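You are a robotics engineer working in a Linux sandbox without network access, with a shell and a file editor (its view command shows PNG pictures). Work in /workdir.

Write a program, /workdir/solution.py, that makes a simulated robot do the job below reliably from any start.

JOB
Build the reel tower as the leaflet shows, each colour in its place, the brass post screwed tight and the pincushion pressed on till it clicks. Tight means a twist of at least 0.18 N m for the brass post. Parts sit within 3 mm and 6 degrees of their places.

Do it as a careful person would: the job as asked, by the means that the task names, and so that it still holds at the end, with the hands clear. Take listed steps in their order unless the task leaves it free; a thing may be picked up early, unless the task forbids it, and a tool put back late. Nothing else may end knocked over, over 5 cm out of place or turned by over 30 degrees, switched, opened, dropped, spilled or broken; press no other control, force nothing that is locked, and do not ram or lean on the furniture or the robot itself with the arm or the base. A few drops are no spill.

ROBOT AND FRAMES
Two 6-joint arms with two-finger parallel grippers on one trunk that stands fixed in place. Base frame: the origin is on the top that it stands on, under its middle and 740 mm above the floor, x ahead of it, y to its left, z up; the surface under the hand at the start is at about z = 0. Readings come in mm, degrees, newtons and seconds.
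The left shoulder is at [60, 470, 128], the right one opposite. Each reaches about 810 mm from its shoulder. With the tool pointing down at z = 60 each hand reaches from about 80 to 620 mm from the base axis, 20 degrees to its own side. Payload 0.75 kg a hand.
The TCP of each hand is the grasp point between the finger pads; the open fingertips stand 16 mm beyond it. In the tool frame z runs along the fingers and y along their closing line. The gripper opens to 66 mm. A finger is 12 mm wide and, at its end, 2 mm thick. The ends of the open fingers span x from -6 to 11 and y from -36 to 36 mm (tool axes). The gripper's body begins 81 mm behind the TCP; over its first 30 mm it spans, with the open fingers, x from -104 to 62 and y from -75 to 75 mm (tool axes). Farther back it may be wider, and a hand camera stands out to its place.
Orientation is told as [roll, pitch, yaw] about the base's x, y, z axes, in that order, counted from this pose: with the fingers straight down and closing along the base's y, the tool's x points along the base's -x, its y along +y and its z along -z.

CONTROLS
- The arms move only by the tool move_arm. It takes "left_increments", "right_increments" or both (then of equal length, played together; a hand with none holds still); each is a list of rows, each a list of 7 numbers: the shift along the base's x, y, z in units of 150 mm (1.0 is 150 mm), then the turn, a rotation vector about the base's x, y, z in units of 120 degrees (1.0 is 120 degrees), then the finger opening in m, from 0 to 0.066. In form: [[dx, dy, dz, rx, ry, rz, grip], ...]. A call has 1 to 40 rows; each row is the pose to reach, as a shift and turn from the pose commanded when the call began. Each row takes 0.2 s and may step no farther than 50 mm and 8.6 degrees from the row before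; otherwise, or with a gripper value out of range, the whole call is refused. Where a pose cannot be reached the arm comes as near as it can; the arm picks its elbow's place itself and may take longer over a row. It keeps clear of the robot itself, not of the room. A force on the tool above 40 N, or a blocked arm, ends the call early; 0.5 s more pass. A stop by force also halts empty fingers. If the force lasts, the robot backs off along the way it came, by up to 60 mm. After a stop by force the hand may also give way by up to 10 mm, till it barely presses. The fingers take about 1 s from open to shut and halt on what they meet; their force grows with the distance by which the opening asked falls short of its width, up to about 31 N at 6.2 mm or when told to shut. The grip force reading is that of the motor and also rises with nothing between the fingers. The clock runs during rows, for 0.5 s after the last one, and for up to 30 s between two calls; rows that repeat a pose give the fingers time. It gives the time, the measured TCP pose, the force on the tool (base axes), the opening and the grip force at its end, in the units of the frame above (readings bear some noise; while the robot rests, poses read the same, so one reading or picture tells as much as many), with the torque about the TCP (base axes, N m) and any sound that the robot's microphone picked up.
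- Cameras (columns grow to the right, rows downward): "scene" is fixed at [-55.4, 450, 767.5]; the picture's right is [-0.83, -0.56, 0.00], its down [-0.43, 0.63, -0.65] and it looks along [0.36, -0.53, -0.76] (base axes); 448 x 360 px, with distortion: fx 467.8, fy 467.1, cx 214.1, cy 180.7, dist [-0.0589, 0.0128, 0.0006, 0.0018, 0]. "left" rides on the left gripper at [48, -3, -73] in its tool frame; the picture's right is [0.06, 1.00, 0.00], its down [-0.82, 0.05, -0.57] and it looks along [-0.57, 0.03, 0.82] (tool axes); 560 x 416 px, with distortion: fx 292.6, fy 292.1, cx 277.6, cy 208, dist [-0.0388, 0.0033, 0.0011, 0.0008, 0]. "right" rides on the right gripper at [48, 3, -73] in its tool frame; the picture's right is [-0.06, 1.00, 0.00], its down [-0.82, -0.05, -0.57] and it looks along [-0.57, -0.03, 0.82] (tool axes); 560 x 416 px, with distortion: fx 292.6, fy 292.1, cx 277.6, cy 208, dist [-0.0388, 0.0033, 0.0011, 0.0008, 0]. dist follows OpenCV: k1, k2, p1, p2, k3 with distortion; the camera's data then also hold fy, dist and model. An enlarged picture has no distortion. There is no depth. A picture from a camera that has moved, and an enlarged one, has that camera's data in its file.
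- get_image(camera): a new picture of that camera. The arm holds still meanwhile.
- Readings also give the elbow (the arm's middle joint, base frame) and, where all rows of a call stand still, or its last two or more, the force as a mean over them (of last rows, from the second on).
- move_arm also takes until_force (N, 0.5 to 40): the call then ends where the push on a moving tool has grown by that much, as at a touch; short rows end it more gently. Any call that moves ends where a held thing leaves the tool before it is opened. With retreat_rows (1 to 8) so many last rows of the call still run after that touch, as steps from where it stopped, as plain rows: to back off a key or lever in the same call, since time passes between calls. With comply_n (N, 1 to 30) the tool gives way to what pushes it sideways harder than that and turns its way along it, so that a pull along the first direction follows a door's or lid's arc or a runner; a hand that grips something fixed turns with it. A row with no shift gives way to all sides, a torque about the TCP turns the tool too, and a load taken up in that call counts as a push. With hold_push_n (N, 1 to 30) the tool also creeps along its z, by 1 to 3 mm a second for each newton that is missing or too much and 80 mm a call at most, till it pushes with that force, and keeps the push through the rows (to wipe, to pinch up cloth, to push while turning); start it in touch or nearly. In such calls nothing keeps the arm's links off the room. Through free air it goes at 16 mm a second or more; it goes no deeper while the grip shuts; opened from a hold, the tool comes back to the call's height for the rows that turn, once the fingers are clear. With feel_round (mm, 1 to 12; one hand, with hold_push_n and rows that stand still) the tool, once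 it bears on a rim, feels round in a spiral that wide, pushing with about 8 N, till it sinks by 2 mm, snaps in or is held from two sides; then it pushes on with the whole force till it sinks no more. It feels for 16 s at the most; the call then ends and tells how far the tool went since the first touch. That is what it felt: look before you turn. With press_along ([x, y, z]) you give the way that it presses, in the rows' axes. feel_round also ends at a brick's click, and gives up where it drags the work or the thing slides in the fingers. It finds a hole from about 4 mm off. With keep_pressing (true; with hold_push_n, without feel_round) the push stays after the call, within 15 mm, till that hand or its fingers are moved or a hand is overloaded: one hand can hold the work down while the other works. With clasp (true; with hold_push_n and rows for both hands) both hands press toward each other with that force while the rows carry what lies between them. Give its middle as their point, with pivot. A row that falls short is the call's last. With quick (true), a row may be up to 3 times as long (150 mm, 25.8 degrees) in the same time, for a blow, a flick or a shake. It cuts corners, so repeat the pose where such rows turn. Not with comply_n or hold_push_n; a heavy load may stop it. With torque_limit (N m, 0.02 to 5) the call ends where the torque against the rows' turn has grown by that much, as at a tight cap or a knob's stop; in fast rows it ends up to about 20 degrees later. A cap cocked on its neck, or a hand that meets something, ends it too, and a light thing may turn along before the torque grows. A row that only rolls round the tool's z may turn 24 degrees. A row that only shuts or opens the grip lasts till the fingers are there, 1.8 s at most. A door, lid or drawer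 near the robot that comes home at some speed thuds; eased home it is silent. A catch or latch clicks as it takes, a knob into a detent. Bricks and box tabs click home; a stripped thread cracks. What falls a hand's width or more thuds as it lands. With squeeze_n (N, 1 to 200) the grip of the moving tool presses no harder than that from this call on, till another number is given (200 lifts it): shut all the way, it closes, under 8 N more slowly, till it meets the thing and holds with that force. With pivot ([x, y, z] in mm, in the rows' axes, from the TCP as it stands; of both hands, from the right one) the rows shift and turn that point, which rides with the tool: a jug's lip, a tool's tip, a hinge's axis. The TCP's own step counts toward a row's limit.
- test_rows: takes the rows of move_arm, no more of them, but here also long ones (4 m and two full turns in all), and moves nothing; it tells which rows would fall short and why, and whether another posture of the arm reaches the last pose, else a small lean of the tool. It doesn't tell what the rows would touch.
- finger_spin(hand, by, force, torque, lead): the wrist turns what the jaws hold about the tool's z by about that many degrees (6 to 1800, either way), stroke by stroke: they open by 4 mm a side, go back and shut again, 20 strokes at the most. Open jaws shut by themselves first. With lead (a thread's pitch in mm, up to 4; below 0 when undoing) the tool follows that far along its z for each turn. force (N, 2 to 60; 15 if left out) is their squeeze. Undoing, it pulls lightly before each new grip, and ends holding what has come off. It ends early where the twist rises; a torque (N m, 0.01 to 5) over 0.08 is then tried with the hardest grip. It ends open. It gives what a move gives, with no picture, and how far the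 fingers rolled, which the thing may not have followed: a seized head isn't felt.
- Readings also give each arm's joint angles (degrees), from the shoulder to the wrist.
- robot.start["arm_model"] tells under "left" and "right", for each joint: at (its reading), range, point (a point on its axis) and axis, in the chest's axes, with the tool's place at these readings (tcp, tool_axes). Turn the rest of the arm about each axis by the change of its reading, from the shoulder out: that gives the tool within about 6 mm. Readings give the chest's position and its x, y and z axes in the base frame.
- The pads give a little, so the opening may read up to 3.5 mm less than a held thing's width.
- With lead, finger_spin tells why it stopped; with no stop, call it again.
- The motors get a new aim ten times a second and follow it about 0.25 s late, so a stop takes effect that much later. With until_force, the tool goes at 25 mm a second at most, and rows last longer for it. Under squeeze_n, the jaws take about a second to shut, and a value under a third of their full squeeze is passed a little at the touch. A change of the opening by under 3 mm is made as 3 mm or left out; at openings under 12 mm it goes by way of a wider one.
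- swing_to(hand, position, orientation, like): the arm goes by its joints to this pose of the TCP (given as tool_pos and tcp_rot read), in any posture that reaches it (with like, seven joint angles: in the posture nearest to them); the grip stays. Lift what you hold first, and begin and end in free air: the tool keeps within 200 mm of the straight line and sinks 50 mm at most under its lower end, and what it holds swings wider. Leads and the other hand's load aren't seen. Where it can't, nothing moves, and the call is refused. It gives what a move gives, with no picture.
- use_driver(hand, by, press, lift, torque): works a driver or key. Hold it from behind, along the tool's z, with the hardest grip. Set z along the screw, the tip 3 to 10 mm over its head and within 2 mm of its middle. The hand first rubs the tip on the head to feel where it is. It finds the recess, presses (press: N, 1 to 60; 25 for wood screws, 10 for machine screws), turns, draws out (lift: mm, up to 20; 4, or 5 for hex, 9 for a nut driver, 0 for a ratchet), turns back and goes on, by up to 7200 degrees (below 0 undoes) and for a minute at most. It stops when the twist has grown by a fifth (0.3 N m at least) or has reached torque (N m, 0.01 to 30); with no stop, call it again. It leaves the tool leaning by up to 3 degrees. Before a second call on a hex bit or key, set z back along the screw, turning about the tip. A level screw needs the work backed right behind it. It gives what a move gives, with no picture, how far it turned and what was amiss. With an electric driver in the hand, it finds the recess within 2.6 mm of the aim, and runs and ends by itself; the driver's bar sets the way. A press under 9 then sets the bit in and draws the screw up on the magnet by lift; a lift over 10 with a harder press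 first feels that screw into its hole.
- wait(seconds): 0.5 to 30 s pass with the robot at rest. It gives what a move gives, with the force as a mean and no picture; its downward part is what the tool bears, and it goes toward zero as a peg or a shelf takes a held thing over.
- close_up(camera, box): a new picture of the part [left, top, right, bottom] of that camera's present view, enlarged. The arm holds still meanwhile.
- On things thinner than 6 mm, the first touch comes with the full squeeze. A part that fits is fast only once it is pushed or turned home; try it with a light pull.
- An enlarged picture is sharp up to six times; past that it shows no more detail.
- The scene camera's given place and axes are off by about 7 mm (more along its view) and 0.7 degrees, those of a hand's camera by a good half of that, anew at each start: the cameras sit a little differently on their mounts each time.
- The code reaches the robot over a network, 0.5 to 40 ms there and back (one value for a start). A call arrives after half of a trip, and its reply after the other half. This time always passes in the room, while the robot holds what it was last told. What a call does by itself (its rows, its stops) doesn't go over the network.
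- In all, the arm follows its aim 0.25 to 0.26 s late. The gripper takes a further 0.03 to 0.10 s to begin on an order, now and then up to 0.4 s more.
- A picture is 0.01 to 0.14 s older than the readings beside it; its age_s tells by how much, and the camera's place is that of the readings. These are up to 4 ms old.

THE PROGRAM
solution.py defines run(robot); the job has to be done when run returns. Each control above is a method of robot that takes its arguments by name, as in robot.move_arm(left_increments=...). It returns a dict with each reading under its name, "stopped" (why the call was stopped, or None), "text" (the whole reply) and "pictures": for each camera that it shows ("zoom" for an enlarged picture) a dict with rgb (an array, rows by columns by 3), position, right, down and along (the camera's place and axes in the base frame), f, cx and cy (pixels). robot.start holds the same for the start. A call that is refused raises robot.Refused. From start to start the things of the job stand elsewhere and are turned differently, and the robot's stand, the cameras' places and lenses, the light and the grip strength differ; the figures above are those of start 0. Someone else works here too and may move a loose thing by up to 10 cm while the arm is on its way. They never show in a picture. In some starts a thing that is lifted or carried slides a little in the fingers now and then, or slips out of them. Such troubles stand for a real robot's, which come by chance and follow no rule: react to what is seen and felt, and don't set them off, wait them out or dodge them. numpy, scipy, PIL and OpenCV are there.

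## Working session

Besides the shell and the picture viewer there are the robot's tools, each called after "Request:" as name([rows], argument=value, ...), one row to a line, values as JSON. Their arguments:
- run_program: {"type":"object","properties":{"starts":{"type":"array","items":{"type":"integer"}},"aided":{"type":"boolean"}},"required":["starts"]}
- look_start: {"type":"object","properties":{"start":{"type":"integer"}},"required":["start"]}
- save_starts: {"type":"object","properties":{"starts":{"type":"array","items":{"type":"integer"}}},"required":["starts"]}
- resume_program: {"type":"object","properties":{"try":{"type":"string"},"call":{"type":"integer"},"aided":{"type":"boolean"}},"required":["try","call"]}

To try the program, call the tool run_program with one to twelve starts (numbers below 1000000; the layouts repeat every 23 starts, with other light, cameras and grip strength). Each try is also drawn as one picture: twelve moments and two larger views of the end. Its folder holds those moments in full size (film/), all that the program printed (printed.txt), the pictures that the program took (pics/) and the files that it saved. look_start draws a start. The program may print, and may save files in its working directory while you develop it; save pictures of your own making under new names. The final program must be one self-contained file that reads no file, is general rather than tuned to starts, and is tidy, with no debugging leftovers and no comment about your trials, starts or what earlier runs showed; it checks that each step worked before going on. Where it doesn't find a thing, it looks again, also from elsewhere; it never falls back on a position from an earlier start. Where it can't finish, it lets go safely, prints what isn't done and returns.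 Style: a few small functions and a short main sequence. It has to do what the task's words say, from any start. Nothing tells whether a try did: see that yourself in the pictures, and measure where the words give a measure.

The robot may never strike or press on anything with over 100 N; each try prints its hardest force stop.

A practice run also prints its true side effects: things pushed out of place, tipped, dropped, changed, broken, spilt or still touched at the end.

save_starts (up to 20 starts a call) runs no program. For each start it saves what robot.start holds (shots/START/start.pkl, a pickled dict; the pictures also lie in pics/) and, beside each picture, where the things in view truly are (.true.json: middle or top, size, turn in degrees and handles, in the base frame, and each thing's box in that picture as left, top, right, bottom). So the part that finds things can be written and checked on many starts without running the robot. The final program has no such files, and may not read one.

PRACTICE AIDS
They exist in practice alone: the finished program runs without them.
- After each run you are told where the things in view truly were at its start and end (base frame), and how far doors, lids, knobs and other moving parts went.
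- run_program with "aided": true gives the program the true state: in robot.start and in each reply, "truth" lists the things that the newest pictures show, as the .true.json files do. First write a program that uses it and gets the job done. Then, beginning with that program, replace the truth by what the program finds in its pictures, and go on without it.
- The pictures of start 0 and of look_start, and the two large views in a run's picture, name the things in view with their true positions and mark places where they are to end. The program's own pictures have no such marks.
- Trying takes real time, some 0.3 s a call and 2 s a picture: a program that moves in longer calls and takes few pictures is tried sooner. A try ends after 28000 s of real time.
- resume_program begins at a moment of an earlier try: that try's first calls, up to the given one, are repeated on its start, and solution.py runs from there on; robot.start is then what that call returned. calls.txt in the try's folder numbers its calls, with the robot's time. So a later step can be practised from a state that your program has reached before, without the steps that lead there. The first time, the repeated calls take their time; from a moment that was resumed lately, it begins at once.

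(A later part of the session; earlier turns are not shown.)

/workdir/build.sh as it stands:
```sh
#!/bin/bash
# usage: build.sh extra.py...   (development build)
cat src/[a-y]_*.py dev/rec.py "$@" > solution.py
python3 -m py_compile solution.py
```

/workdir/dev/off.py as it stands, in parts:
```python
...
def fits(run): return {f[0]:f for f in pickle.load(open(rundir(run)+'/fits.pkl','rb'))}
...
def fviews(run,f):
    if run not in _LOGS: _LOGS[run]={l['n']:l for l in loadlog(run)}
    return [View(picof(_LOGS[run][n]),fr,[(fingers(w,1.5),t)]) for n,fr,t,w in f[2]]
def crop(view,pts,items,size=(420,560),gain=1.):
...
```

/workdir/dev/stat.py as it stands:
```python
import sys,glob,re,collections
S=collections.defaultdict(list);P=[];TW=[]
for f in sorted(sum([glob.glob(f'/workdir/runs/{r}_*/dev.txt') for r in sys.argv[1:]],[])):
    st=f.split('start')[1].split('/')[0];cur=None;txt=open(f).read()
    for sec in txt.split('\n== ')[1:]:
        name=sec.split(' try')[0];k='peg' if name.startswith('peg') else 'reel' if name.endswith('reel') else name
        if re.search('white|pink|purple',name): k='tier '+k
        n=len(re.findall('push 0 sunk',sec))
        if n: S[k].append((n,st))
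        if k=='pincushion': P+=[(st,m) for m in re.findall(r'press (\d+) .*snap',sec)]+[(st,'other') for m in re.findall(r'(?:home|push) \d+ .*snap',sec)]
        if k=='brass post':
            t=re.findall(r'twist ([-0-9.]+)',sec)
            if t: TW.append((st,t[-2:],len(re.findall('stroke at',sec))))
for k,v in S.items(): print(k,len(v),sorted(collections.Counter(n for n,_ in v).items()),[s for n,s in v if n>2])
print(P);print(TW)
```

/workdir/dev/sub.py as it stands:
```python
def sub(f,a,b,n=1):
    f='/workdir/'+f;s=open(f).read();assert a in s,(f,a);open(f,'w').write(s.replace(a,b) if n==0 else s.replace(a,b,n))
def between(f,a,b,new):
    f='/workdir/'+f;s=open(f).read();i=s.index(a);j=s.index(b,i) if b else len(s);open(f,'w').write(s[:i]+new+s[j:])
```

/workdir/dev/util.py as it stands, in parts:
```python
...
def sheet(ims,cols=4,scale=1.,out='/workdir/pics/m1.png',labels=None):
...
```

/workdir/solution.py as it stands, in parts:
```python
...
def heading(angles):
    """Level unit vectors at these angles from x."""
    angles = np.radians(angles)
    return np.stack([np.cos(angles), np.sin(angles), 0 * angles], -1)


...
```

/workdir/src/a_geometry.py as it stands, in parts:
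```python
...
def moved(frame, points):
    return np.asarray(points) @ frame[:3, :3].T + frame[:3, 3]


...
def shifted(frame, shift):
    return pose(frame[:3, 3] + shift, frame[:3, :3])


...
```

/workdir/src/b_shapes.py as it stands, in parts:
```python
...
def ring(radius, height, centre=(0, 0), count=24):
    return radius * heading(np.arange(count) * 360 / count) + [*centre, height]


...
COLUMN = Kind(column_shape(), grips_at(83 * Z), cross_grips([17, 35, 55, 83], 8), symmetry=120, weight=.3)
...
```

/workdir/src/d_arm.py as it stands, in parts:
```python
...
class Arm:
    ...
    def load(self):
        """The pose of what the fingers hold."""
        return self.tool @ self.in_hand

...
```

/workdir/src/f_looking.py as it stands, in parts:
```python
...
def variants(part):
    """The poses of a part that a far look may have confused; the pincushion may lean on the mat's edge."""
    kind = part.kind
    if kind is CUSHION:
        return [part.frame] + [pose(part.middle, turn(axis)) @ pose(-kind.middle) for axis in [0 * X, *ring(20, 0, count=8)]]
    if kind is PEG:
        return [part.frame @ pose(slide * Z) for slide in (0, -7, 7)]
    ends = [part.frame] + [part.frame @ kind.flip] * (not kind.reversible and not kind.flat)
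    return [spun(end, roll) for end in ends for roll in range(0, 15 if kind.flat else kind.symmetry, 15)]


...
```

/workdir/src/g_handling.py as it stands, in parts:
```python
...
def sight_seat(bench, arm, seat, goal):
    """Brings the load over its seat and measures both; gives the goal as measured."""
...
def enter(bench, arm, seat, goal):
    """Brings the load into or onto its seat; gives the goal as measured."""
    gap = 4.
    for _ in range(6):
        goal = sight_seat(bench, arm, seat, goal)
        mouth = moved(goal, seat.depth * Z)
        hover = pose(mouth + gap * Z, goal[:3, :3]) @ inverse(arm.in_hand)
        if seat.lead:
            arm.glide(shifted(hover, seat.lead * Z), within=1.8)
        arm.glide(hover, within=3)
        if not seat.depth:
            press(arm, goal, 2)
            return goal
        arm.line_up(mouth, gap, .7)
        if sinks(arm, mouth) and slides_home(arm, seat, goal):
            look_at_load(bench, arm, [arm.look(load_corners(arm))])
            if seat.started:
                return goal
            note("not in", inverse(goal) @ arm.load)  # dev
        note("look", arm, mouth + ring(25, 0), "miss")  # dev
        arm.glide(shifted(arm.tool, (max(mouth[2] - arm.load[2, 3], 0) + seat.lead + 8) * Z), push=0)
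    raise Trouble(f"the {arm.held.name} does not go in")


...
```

```bash
cd /workdir && cat src/c_camera.py
```

```text
# ------------------------------------------------------------------ pictures

class View:
    """A picture with the calibrated pose of its camera."""

    def __init__(self, picture, frame, occluders=(), grey=None):
        self.rgb, self.grey = picture["rgb"].astype(np.float32), grey
        self.frame, self.eye, self.occluders = frame, frame[:3, 3], list(occluders)
        self.focal = np.array([picture["f"], picture.get("fy", picture["f"])])
        self.middle = np.array([picture["cx"], picture["cy"]])
        self.distortion = np.array(picture.get("dist", np.zeros(5)), float)
        self.size = np.array(self.rgb.shape[1::-1])

    def move(self, correction):
        self.frame = correction @ self.frame
        self.eye, self.occluders = self.frame[:3, 3], [(shape, correction @ frame) for shape, frame in self.occluders]

    def project(self, points):
        local = (points - self.eye) @ self.frame[:3, :3]
        a, b = (local[..., k] / np.maximum(local[..., 2], 1) for k in (0, 1))
        a, b = np.clip(a, -2, 2), np.clip(b, -2, 2)
        k1, k2, p1, p2, _ = self.distortion
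        square = a * a + b * b
        gain = 1 + k1 * square + k2 * square ** 2
        return self.middle + self.focal * np.stack([a * gain + 2 * p1 * a * b + p2 * (square + 2 * a * a),
                                                    b * gain + 2 * p2 * a * b + p1 * (square + 2 * b * b)], -1)

    def hit(self, pixels, height):
        """Where the rays through these pixels come down to a height."""
        flat_ = (pixels - self.middle) / self.focal
        flat_ = flat_ * (1 - self.distortion[0] * (flat_ ** 2).sum(-1, keepdims=True))
        rays = flat_ @ self.frame[:3, :2].T + self.frame[:3, 2]
        return self.eye + rays * (height - self.eye[2]) / np.minimum(rays[..., 2:], -.05)

    def shows(self, pixels, margin=2):
        return ((pixels > margin) & (pixels < self.size - 1 - margin)).all(-1)

    def colours(self, pixels):
        grid = pixels.reshape(-1, pixels.shape[-2], 2).astype(np.float32)
        found = cv2.remap(self.rgb, grid, None, cv2.INTER_CUBIC, borderMode=cv2.BORDER_REPLICATE)
        return found.reshape(pixels.shape[:-1] + (3,))

    def scale(self, point):
        """Pixels to the millimetre at a point."""
        return self.focal[0] / max((point - self.eye) @ self.frame[:3, 2], 1)

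    def hidden(self, points, others=()):
        hidden = np.zeros(len(points), bool)
        for shape, frame in [*self.occluders, *others]:
            back = inverse(frame)
            hidden |= shape.hides(moved(back, self.eye), moved(back, points))
        return hidden


class EdgeScan:
    """The edges that a picture shows across the lines of a shape, within `reach` mm of where they should be."""

    STEPS = 30

    def __init__(self, view, shape, frame, reach, others=()):
        points, tangents = shape.lines_from(moved(inverse(frame), view.eye))
        points, tangents = moved(frame, points), tangents @ frame[:3, :3].T
        seen = view.shows(view.project(points)) & ~view.hidden(points, [(shape, frame), *others])
        self.points, tangents = points[seen], tangents[seen]
        self.pixels = view.project(self.points)
        along = unit(view.project(self.points + .1 * tangents) - self.pixels)
        self.across = along[:, ::-1] * [1, -1]
        self.scale = view.scale(frame[:3, 3])
        self.step = max(reach * self.scale / self.STEPS, .4)
        self.slopes = np.stack([((view.project(moved(nudged(pose(frame[:3, 3]), change), self.points - frame[:3, 3]))
                                  - self.pixels) * self.across).sum(1) / (.01 * self.step) for change in .01 * np.eye(6)], 1)
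        self.strength, self.place = self.find_edges(view, along) if seen.any() else np.zeros((2, 0, 2 * self.STEPS + 1))

    def find_edges(self, view, along):
        """For each point and step across its line: how sure an edge is there, and exactly where."""
        steps = np.arange(-self.STEPS, self.STEPS + 1)
        grid = self.pixels[:, None] + self.across[:, None] * (steps * self.step)[:, None]
        spread = np.clip(.35 * self.scale, .7, 4)
        profile = np.mean([view.colours(grid + along[:, None] * spread * k) for k in (-1, -.5, 0, .5, 1)], 0)
        blur = max(.8 / self.step, .8)
        change = gaussian_filter1d(profile, blur, axis=1, order=1) * blur
        slope, contrast = length(change, axis=2), length(change / (profile.clip(0) + 25), axis=2)
        before, after = np.roll(slope, 1, 1), np.roll(slope, -1, 1)
        peak = (slope > before) & (slope >= after) & view.shows(grid, 1) & (abs(steps) < self.STEPS)
        sure = contrast ** 2 / (contrast ** 2 + .035 ** 2) * (.6 + .4 * contrast / (contrast + .1))
        return peak * sure, steps + (before - after) / np.minimum(2 * (before - 2 * slope + after), -1e-6)


def freedom(frame, pivot, spread):
    """The ways in which a pose may be off: by so much along and about the axes of a pivot."""
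    directions, lever = pivot[:3, :3].T, frame[:3, 3] - pivot[:3, 3]
    return np.r_[np.c_[directions, np.zeros((3, 3))], np.c_[np.cross(np.radians(directions), lever), directions]].T * spread


def fit(shape, frame, views, spread, reaches, others=(), jump=np.zeros(6)):
    """The pose near `frame` at which the shape's lines lie on the pictures' edges.

    `spread` holds the likely error of `frame`: six numbers, or a matrix whose columns are the ways it may be off.
    The search begins `jump` times these away.
    """
    ways = np.diag(spread) if np.ndim(spread) == 1 else np.asarray(spread)
    amounts, random = jump, np.random.default_rng(0)
    for reach in reaches:
        scans = [EdgeScan(view, shape, nudged(frame, ways @ amounts), reach, others) for view in views]
        strength, place, slopes = (np.vstack([getattr(scan, name) for scan in scans]) for name in ("strength", "place", "slopes"))
        if len(strength) >= 10:
            amounts = best_amounts(strength, place, slopes @ ways, amounts, random)
    return nudged(frame, ways @ amounts)


def borne_out(shape, frame, views, others=()):
    """For each visible point on the shape's lines: whether a picture shows an edge there."""
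    scans = [EdgeScan(view, shape, frame, 1, others) for view in views]
    near = np.concatenate([(scan.strength * (abs(scan.place) * scan.step < max(.25 * scan.scale, .8))).max(1) for scan in scans])
    return near > .25 if len(near) >= 10 else np.zeros(10, bool)


def fit_widely(shape, frame, views, pivot, spread, reaches, others=(), further=()):
    """The best of several fits, as a line easily settles on the wrong edge, and the share of the lines borne out.

    They begin at `frame`, on all sides of it, and at any `further` poses, till one is beyond doubt.
    """
    sideways = unit(views[-1].frame[:3, 1::-1].T @ freedom(frame, pivot, spread)[:3])
    jumps = [np.zeros(6)] + [size * way for size in (1.1, -1.1, 2.2, -2.2) for way in sideways]
    results = []
    for start, jump in [(frame, jump) for jump in jumps] + [(start, jumps[0]) for start in further]:
        found = fit(shape, start, views, freedom(start, pivot, spread), reaches, others, jump)
        matches = borne_out(shape, found, views, others)
        results.append(((matches - .35).sum() * (1.1 if start is frame else 1), found, matches.mean()))
        if max(results, key=lambda result: result[0])[2] > np.interp(len(results), [0, len(jumps) - 1, len(jumps)], [.88, .88, .75]):
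            break
    return max(results, key=lambda result: result[0])[1:]


def best_amounts(strength, place, slopes, amounts, random):
    """Searches the scans for the change that puts most points on edges, first at random and then by least squares."""
    steps, rows = EdgeScan.STEPS, np.arange(len(strength))
    identity, change = np.eye(len(amounts)), np.zeros(len(amounts))
    normal = slopes.T @ slopes / len(slopes)
    for width in (5, 3.5, 2.5, 1.7):
        offsets = np.arange(-round(3 * width), round(3 * width) + 1)
        near = grey_dilation(np.log(strength + 1e-9), structure=[-.5 * (offsets / width) ** 2], mode="constant", cval=-20)
        near = np.exp(near).astype(np.float32)
        scatter = np.linalg.cholesky(inverse(identity + normal / (width ** 2 / 2) ** 2))
        tries = change + random.normal(size=(1200, len(change))) @ scatter.T * random.uniform(0, 1.2, (1200, 1))
        index = np.float32(tries) @ np.float32(slopes.T)
        index = (index.clip(-steps, steps) + (steps + .5)).astype(np.int32) + np.int32(rows * near.shape[1])
        scores = near.take(index).sum(1) - .01 * len(rows) * ((amounts + tries) ** 2).sum(1)
        change = tries[scores.argmax()]
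    for width in (2.5, 2, 1.5, 1.5, 1.5):
        weights = strength * np.exp(-.5 * ((place - (slopes @ change)[:, None]) / width) ** 2)
        chosen = weights.argmax(1)
        weights = weights[rows, chosen, None] * slopes / (4 * width ** 2)
        change = np.linalg.solve(weights.T @ slopes + identity, weights.T @ place[rows, chosen] - amounts)
    return amounts + change
```

```bash
cd /workdir && cat > dev/t13.py <<'E'
exec(open('/workdir/dev/off.py').read())
ims=[]
for run,ns in (('029_start64',(106,115)),('029_start63',(109,118))):
    F=fits(run)
    for n in ns:
        f=F[n];v=fviews(run,f)[-1];fr=f[4]
        pts=moved(fr,np.r_[ring(16,78),ring(6,116)])
        ims+=[crop(v,pts,[],(400,480),.7),crop(v,pts,[(COLUMN.shape,fr)],(400,480),.7)]
sheet(ims,4)
E
OMP_NUM_THREADS=1 python3 dev/t13.py
```

```text
(no output)
```

View /workdir/pics/m1.png

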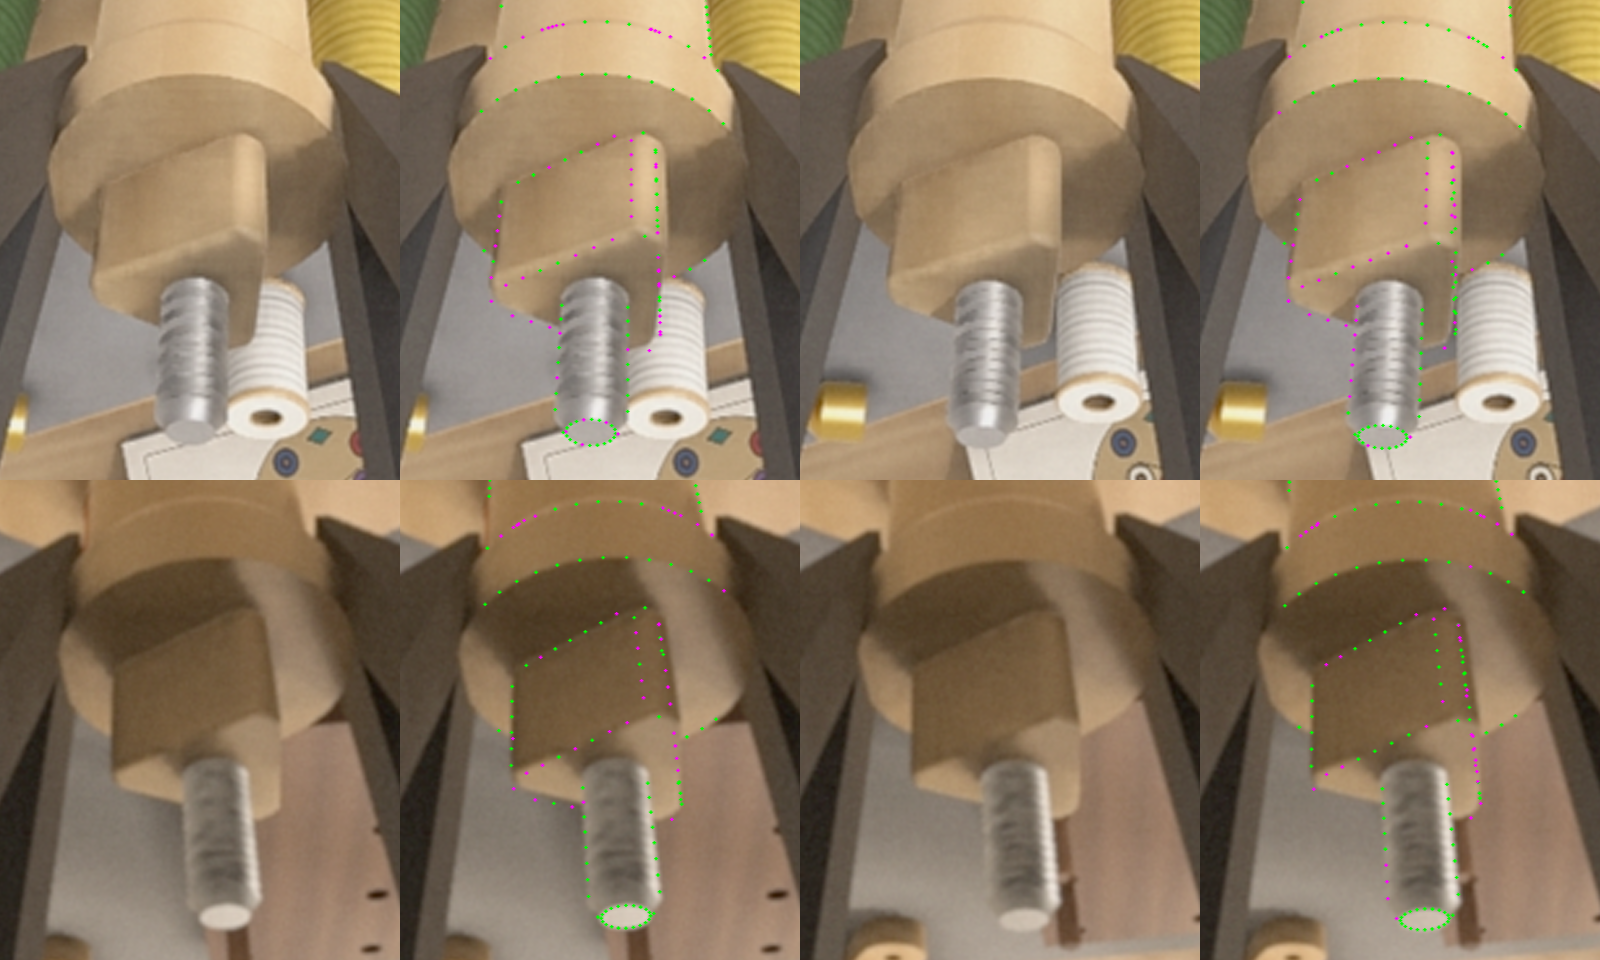

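```bash
cd /workdir && grep -A75 '^== column try 0' runs/029_start63/dev.txt | grep -v 'tenon\|push 7\|  v 1' | sed -E 's/ +/ /g; s/\[ /[/g; s/-0\. /0 /g; s/ # .* F/ F/' | cut -c1-130 | head -50; python3 dev/stat.py 027 029 | head -12 | cut -c1-200
```

```text
== column try 0 # 321 t 425.6 cpu 48
 v105,v106 inspect column 0.50 [-0.5 0.4 0.3 0.1 -0.1 -0.1]
 plan column 2.6 right 12 [50. 48. 40. -1. 79. 5.] [52. 9. 101. 9. 59. -44.] at [455. -12. 69.] [-0.01 -0.01 1. ]
 v107 column 0.75 [0.8 0.4 -1.3 -0.2 0.2 3.5]
 gripped F [-0.4, -0.5, 4.0] w 25.9 33.2 
 v108 foot 0.99 [0.1 0.4 0 -0.1 0 0.1]
 v109 column 0.68 [0.7 0.3 -0.9 -0.6 -0.4 2.6]
 line [1.9 0.76] 4.0
 line [0.39 0.54] 3.9
 push 0 sunk 0.2 off [0.1 0.4 -0.2] F [-2.2, -2.8, 8.9] w 25.9 33.3 
 v111 foot 0.99 [0.1 -0.2 0. 0 0. 0. ]
 v112 column 0.66 [-0.3 -1.2 -0.1 -0.9 0.2 -0.3]
 line [1.49 0.81] 4.6
 line [0.65 0.49] 4.5
 line [0.66 0.41] 4.6
 line [0.57 0.42] 4.7
 line [0.58 0.34] 4.8
 push 0 sunk 0.2 off [-0.5 0.1 -0.2] F [-2.2, -3.5, 8.5] w 25.9 33.2 
 v114 foot 0.99 [-0.1 0 -0.3 0 0. 0 ]
 v115 column 0.67 [-0.1 -0.4 0.1 -0.2 0. 1.2]
 line [0.15 0.76] 4.7
 line [-0.11 0.11] 4.7
 push 0 sunk 0.1 off [-0.2 0.3 -0.1] F [-3.1, -3.8, 8.3] w 25.9 33.5 
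 v117 foot 0.99 [0.1 0 0.3 0 0. 0. ]
 v118 column 0.64 [-0.1 -0.5 0 -0.4 0.1 -0.7]
 line [-0.05 1.85] 4.0
 line [0.64 0.19] 4.0
 push 0 sunk 0.3 off [-0.6 0.2 -0.3] F [-3.6, -4.5, 7.6] w 25.9 33.3 
 v120 foot 0.99 [0.1 0.3 0.1 0 0 0 ]
 v121 column 0.67 [-0.1 -0.3 0.1 -0.2 0. -0.6]
 line [1.33 1.57] 4.3
 line [1.14 1.09] 4.1
 line [1.17 1.02] 4.3
 line [1.08 1.04] 4.4
 line [0.99 0.79] 4.5
 line [0.76 0.63] 4.7
 line [-0.08 -0.35] 4.9
 push 0 sunk 1.9 off [0.4 -0.2 -1.9] F [-2.6, -3.0, 5.7] w 25.9 32.5 
 v123 foot 0.99 [-0.2 0. -0.1 0. 0 0. ]
 v124 column 0.64 [0.1 0.4 0. 0.3 -0.1 0.3]
 line [0.63 0.8 ] 5.1
 line [0.59 1.23] 4.7
 line [0.41 0.96] 4.9
 line [0.17 0.74] 5.1
 line [0.18 0.66] 5.2
 push 0 sunk 0.4 off [-0.6 -0.3 -0.4] F [-2.9, -3.1, 8.0] w 25.9 33.6 
TROUBLE the column does not go in
 v126 column 0.70 [-1.1 0.4 0.3 0.2 0.5 -0.8]
 home 2 left 0.1 F [0.0, 0.1, 6.9] w 25.9 32.6 
== column try 1 # 404 t 521.1 cpu 79
peg 122 [(1, 94), (2, 19), (3, 6), (4, 1), (5, 1), (7, 1)] ['21', '23', '25', '28', '36', '37', '37', '37', '49']
reel 120 [(1, 120)] []
column 27 [(1, 23), (2, 1), (6, 3)] ['28', '63', '64']
tier 24 [(1, 22), (2, 1), (3, 1)] ['25']
brass post 24 [(1, 22), (2, 2)] []
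tier peg 73 [(1, 68), (2, 5)] []
tier reel 74 [(1, 71), (2, 1), (6, 2)] ['58', '64']
pincushion 23 [(1, 19), (2, 4)] []
[('21', '20'), ('23', '25'), ('24', '20'), ('25', '25'), ('28', '25'), ('30', '25'), ('32', '20'), ('34', '20'), ('36', '25'), ('37', '20'), ('39', '25'), ('45', '20'), ('48', '30'), ('49', '25'), ('5
[('21', ['0.31', '0.33'], 6), ('23', ['0.28', '0.32'], 6), ('24', ['0.3', '0.31'], 6), ('25', ['0.28', '0.31'], 6), ('28', ['0.26', '0.35'], 6), ('30', ['0.28', '0.32'], 6), ('32', ['0.3', '0.29'], 6)
```

```bash
cd /workdir && cat src/c_search.py; cat > /tmp/p.py <<'E'
import json,glob,collections
C=collections.Counter()
f=sorted(glob.glob('/workdir/shots/0/pics/*.true.json'))[0]
print(str(json.load(open(f)))[:600])
E
python3 /tmp/p.py
```

```text
# ------------------------------------------------------------------ searching

# Logarithms of red over green, blue over green and brightness, each against the grey of the mat
TINTS = {"wood": (.18, -.34, .38), "walnut": (.29, -.27, -.2), "brass": (.21, -.75, .06), "velvet": (.7, .01, -.13),
         "red": (.8, -.07, -.1), "orange": (.51, -.65, .14), "yellow": (.16, -.76, .26), "green": (-.17, -.42, -.04),
         "blue": (-.16, .28, -.08), "purple": (.27, .37, 0), "pink": (.46, .11, .32), "white": (.03, -.07, .48)}


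def grey_of(views):
    """The colour in which a camera shows the mat: that of the bluest among the middling pixels."""
    colours = np.vstack([view.rgb[:view.size[1] // 2:4, ::4].reshape(-1, 3) for view in views])
    colours = colours[(colours.mean(1) > 45) & (colours.mean(1) < 190)]
    blueness = colours[:, 2] / colours[:, 0]
    return np.median(colours[blueness >= np.percentile(blueness, 70)], 0)


def tint_of(colours, grey):
    logs = np.log(colours.clip(0) / grey + .08)
    return np.stack([logs[..., 0] - logs[..., 1], logs[..., 2] - logs[..., 1], np.log(np.exp(logs).mean(-1))], -1)


def likeness(tints, colour):
    """How like a colour these tints are; its strength varies more than its hue."""
    red, blue, _ = tint = TINTS[colour]
    gaps = (tints - np.float32(tint)) @ np.float32(turn(bearing(tint) * Z) / [.08 + .17 * np.hypot(red, blue), .08, .4])
    return np.exp(-.5 * (gaps ** 2).sum(-1))


def facing_points(view, shape, frame):
    """Points on those faces of a shape that are turned toward the camera."""
    eye = moved(inverse(frame), view.eye)
    every = len(shape.skin) // 250 + 1
    skin, normals = shape.skin[::every], shape.normals[::every]
    facing = (unit(eye - skin) * normals).sum(1) > .4
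    return moved(frame, skin[facing & (shape.distance(skin + .5 * normals) > 0)])


@functools.cache
def resting_poses(kind, uneven):
    """The poses in which such a part can rest at z = 0, with its middle over the origin; it may lean at a step."""
    step = np.degrees(6 / kind.radius)
    turns = [turn(angle * Z) for angle in (np.arange(0, kind.symmetry, step) if kind.flat else [0])]
    if not kind.flat:
        tilts = [90] + [73, 107] * bool(uneven and kind.radius < 40) if kind.lying_grips else [20] * bool(uneven)
        turns += [turn(angle * Z) @ turn(tilt * Y) for angle in np.arange(0, 180 if kind.reversible else 360, step) for tilt in tilts]
    return [pose(-(rotation @ kind.middle) * [1, 1, 0] - (kind.shape.corners @ rotation[2]).min() * Z, rotation)
            for rotation in turns]


class Search:
    """Looks through one picture for parts, by the edges and colours that the known parts do not explain."""

    BINS, BORDER = 8, 64

    def __init__(self, view, known):
        self.view, smooth = view, cv2.GaussianBlur(view.rgb, (0, 0), .9)
        self.tints, self.likenesses = tint_of(smooth, view.grey).astype(np.float16), {}
        across, down = (cv2.Sobel(smooth, -1, *way, scale=1 / 8) / (smooth + 25) for way in ((1, 0), (0, 1)))
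        squares = (across ** 2).sum(2), (down ** 2).sum(2)
        angle = .5 * np.arctan2(2 * (across * down).sum(2), squares[0] - squares[1])
        self.open, explained = np.ones(angle.shape, np.uint8), np.zeros((self.BINS, *angle.shape), np.uint8)
        for shape, frame in view.occluders:
            self.cover(shape, frame)
        strength = sum(squares) / (sum(squares) + .03 ** 2) * cv2.erode(self.open, np.ones((5, 5)))
        for part in known:
            self.mark(explained, part.kind.shape, part.frame)
            if part.kind is FOOT:
                self.mark(explained, MAT_EDGES, part.frame)
            elif not part.kind.flat:
                self.cover(part.kind.shape, part.frame)
        # For each direction of an edge: how well each pixel bears one out
        edges = np.array([strength * np.cos(angle - np.float32(k * np.pi / self.BINS)) ** 6
                          * (1 - .7 * cv2.dilate(explained[k], np.ones((7, 7)))) for k in range(self.BINS)], np.float32)
        spread = np.array([cv2.dilate(one, np.ones((3, 3))) for one in edges])
        self.answers = self.in_hundredths(spread - .4 * np.roll(spread, self.BINS // 2, 0))
        self.edginess = cv2.resize(edges.max(0) ** 3, None, fx=.25, fy=.25, interpolation=cv2.INTER_AREA)

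    def in_hundredths(self, maps):
        return np.pad((100 * maps).round().astype(np.int8), [(0, 0)] * (maps.ndim - 2) + 2 * [(self.BORDER, self.BORDER)])

    def cover(self, shape, frame):
        for corners in shape.pieces:
            points = moved(frame, corners)
            if ((points - self.view.eye) @ self.view.frame[:3, 2]).max() > 5:
                cv2.fillConvexPoly(self.open, cv2.convexHull(self.view.project(points).round().astype(np.int32)), 0)

    def lines(self, shape, frame, most):
        """Pixels on the visible lines of a shape, and the directions of the edges there."""
        eye = moved(inverse(frame), self.view.eye)
        points, tangents = (rows[::len(rows) // most + 1] for rows in shape.lines_from(eye))
        seen = ~shape.hides(eye, points)
        pixels = self.view.project(moved(frame, points[seen]))
        along = self.view.project(moved(frame, points[seen] + tangents[seen])) - pixels
        return pixels, (np.arctan2(along[:, 0], -along[:, 1]) * self.BINS / np.pi).round().astype(int) % self.BINS

    def mark(self, explained, shape, frame):
        pixels, bins = self.lines(shape, frame, 9999)
        shown = self.view.shows(pixels)
        columns, rows = pixels[shown].round().astype(int).T
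        explained[(bins[shown] + [[-1], [0], [1]]) % self.BINS, rows, columns] = 1

    def colours(self, colour):
        if colour not in self.likenesses:
            self.likenesses = {colour: self.in_hundredths(likeness(self.tints, colour) * self.open)}
        return self.likenesses[colour]

    def seeds(self, part, region):
        """Promise and pixel of the spots that have the part's colour and some edges, and are seen from above."""
        size = part.kind.radius * self.view.scale(self.view.hit(self.view.middle * [1, .5], 20)) / 4
        colours = self.colours(part.colour)[self.BORDER:-self.BORDER, self.BORDER:-self.BORDER] / 100
        colours = cv2.resize(colours, None, fx=.25, fy=.25, interpolation=cv2.INTER_AREA)
        heat = cv2.GaussianBlur(colours, (0, 0), size / 4) * cv2.GaussianBlur(self.edginess * cv2.dilate(colours, None), (0, 0), size / 2.5)
        pixels = np.indices(heat.shape)[::-1].reshape(2, -1).T * 4 + 1.5
        places = self.view.hit(pixels, 20)
        heat = heat.ravel() * np.interp(unit(self.view.eye - places)[:, 2], [.45, .7], [0, 1])
        heat *= region(places) | region(self.view.hit(pixels, MAT_TOP + part.kind.middle[2]))
        while heat.max() > .002:
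            seed = pixels[heat.argmax()]
            yield heat.max(), seed
            heat[length(pixels - seed, axis=1) < 3.4 * size] = 0

    def slide(self, part, frame):
        """Slides a part's picture about; gives the best score and the pose that goes with it."""
        view, shape = self.view, part.kind.shape
        (pixels, bins), middle = self.lines(shape, frame, 260), moved(frame, part.kind.middle)
        reach = int(min((.6 * part.kind.radius + 3) * view.scale(middle), self.BORDER - 2))
        steps = np.arange(-reach, reach + 1, 2)

        def means(maps, spots):
            spots = spots.round().astype(int).clip(reach - self.BORDER, view.size + self.BORDER - reach - 1) + self.BORDER
            return sum((image[row - reach:row + reach + 1:2, column - reach:column + reach + 1:2]
                        for image, (column, row) in zip(maps, spots)), np.int16(0)) / (100 * max(len(spots), 1))

        inside = view.project(facing_points(view, shape, frame))
        scores = means([self.answers[k] for k in bins], pixels) * (.25 + means(itertools.repeat(self.colours(part.colour)), inside))
        shift = steps[list(np.unravel_index(scores.argmax(), scores.shape))[::-1]]
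        return scores.max(), shifted(frame, view.hit(view.project(middle) + shift, middle[2]) - middle)

    def guesses(self, part, seed, level):
        """Scores and rough poses of a part about a pixel; `level` gives the height that it would rest on."""
        ray = [self.view.hit(seed, height) for height in range(150, -1, -5)]
        place = next(point for point in ray if point[2] < level(point) + 10 + part.kind.middle[2] / 2)
        floor, around = level(place), {level(point) for point in place + ring(part.kind.radius, 0, count=6)}
        frames = [shifted(rest, [*self.view.hit(seed, floor + moved(rest, part.kind.middle)[2])[:2], floor])
                  for rest in resting_poses(part.kind, len(around) > 1)]
        return sorted((self.slide(part, frame) for frame in frames), key=lambda guess: -guess[0])[:2]


def best_guesses(part, searches, region, level, count):
    """Score, rough pose and picture of the best guesses at a part, from so many of the likeliest spots."""
    seeds = [(*seed, search) for search in searches for seed in itertools.islice(search.seeds(part, region), count)]
    guesses = [(*guess, search.view) for _, seed, search in sorted(seeds, key=lambda seed: -seed[0])[:count]
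               for guess in search.guesses(part, seed, level)]
    return sorted(guesses, key=lambda guess: -guess[0])[:count // 3 + 3]
{'time_s': 0.0, 'things': [{'name': 'reel peg', 'centre': [255.0, 200.0, 40.0], 'size': [8.0, 8.0, 62.0], 'yaw': -90.0, 'tilt': 0, 'foot_top_z': [9.0, 71.0]}, {'name': 'silk reel', 'centre': [428.0, -194.0, 31.0], 'size': [26.0, 26.0, 44.0], 'yaw': -130.0, 'tilt': 0, 'foot_top_z': [9.0, 53.0]}, {'name': 'reel peg', 'centre': [255.0, 152.0, 40.0], 'size': [8.0, 8.0, 62.0], 'yaw': -90.0, 'tilt': 0, 'foot_top_z': [9.0, 71.0]}, {'name': 'silk reel', 'centre': [136.0, -147.0, 13.0], 'size': [26.0, 26.0, 44.0], 'yaw': -88.0, 'tilt': 90, 'foot_top_z': [-3.0, 29.0]}, {'name': 'reel peg', 'centre': [25
```

```bash
cd /workdir && cat > /tmp/e.py <<'E'
import sys;sys.path.insert(0,'/workdir/dev')
from sub import *
sub('src/f_looking.py','[part.frame @ kind.flip] * (not kind.reversible and not kind.flat)','[part.frame @ kind.flip] * (part.lying and not kind.reversible)')
sub('src/g_handling.py','''    """Brings the load into or onto its seat; gives the goal as measured."""
    gap = 4.
    for _ in range(6):
        goal = sight_seat(bench, arm, seat, goal)
''','''    """Brings the load into or onto its seat, after some misses a little off all round; gives the goal as found."""
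    gap = 4.
    for offset in np.r_[np.zeros((2, 3)), ring(1.3, 0, count=5)[[0, 2, 4, 1, 3]], [0 * Z]]:
        goal = shifted(sight_seat(bench, arm, seat, goal), offset)
''')
E
python3 /tmp/e.py && ./build.sh dev/common.py
```

```text
(no output)
```

```bash
cd /workdir && cat > /tmp/e.py <<'E'
import sys;sys.path.insert(0,'/workdir/dev')
from sub import *
sub('src/g_handling.py','np.r_[np.zeros((2, 3)), ring(1.3, 0, count=5)[[0, 2, 4, 1, 3]], [0 * Z]]','[0 * Z] * 3 + list(1.3 * heading(np.arange(5) * 144.))')
E
python3 /tmp/e.py && ./build.sh dev/common.py && grep -n -A3 'def enter' solution.py
```

```text
1641:def enter(bench, arm, seat, goal):
1642-    """Brings the load into or onto its seat, after some misses a little off all round; gives the goal as found."""
1643-    gap = 4.
1644-    for offset in [0 * Z] * 3 + list(1.3 * heading(np.arange(5) * 144.)):
```

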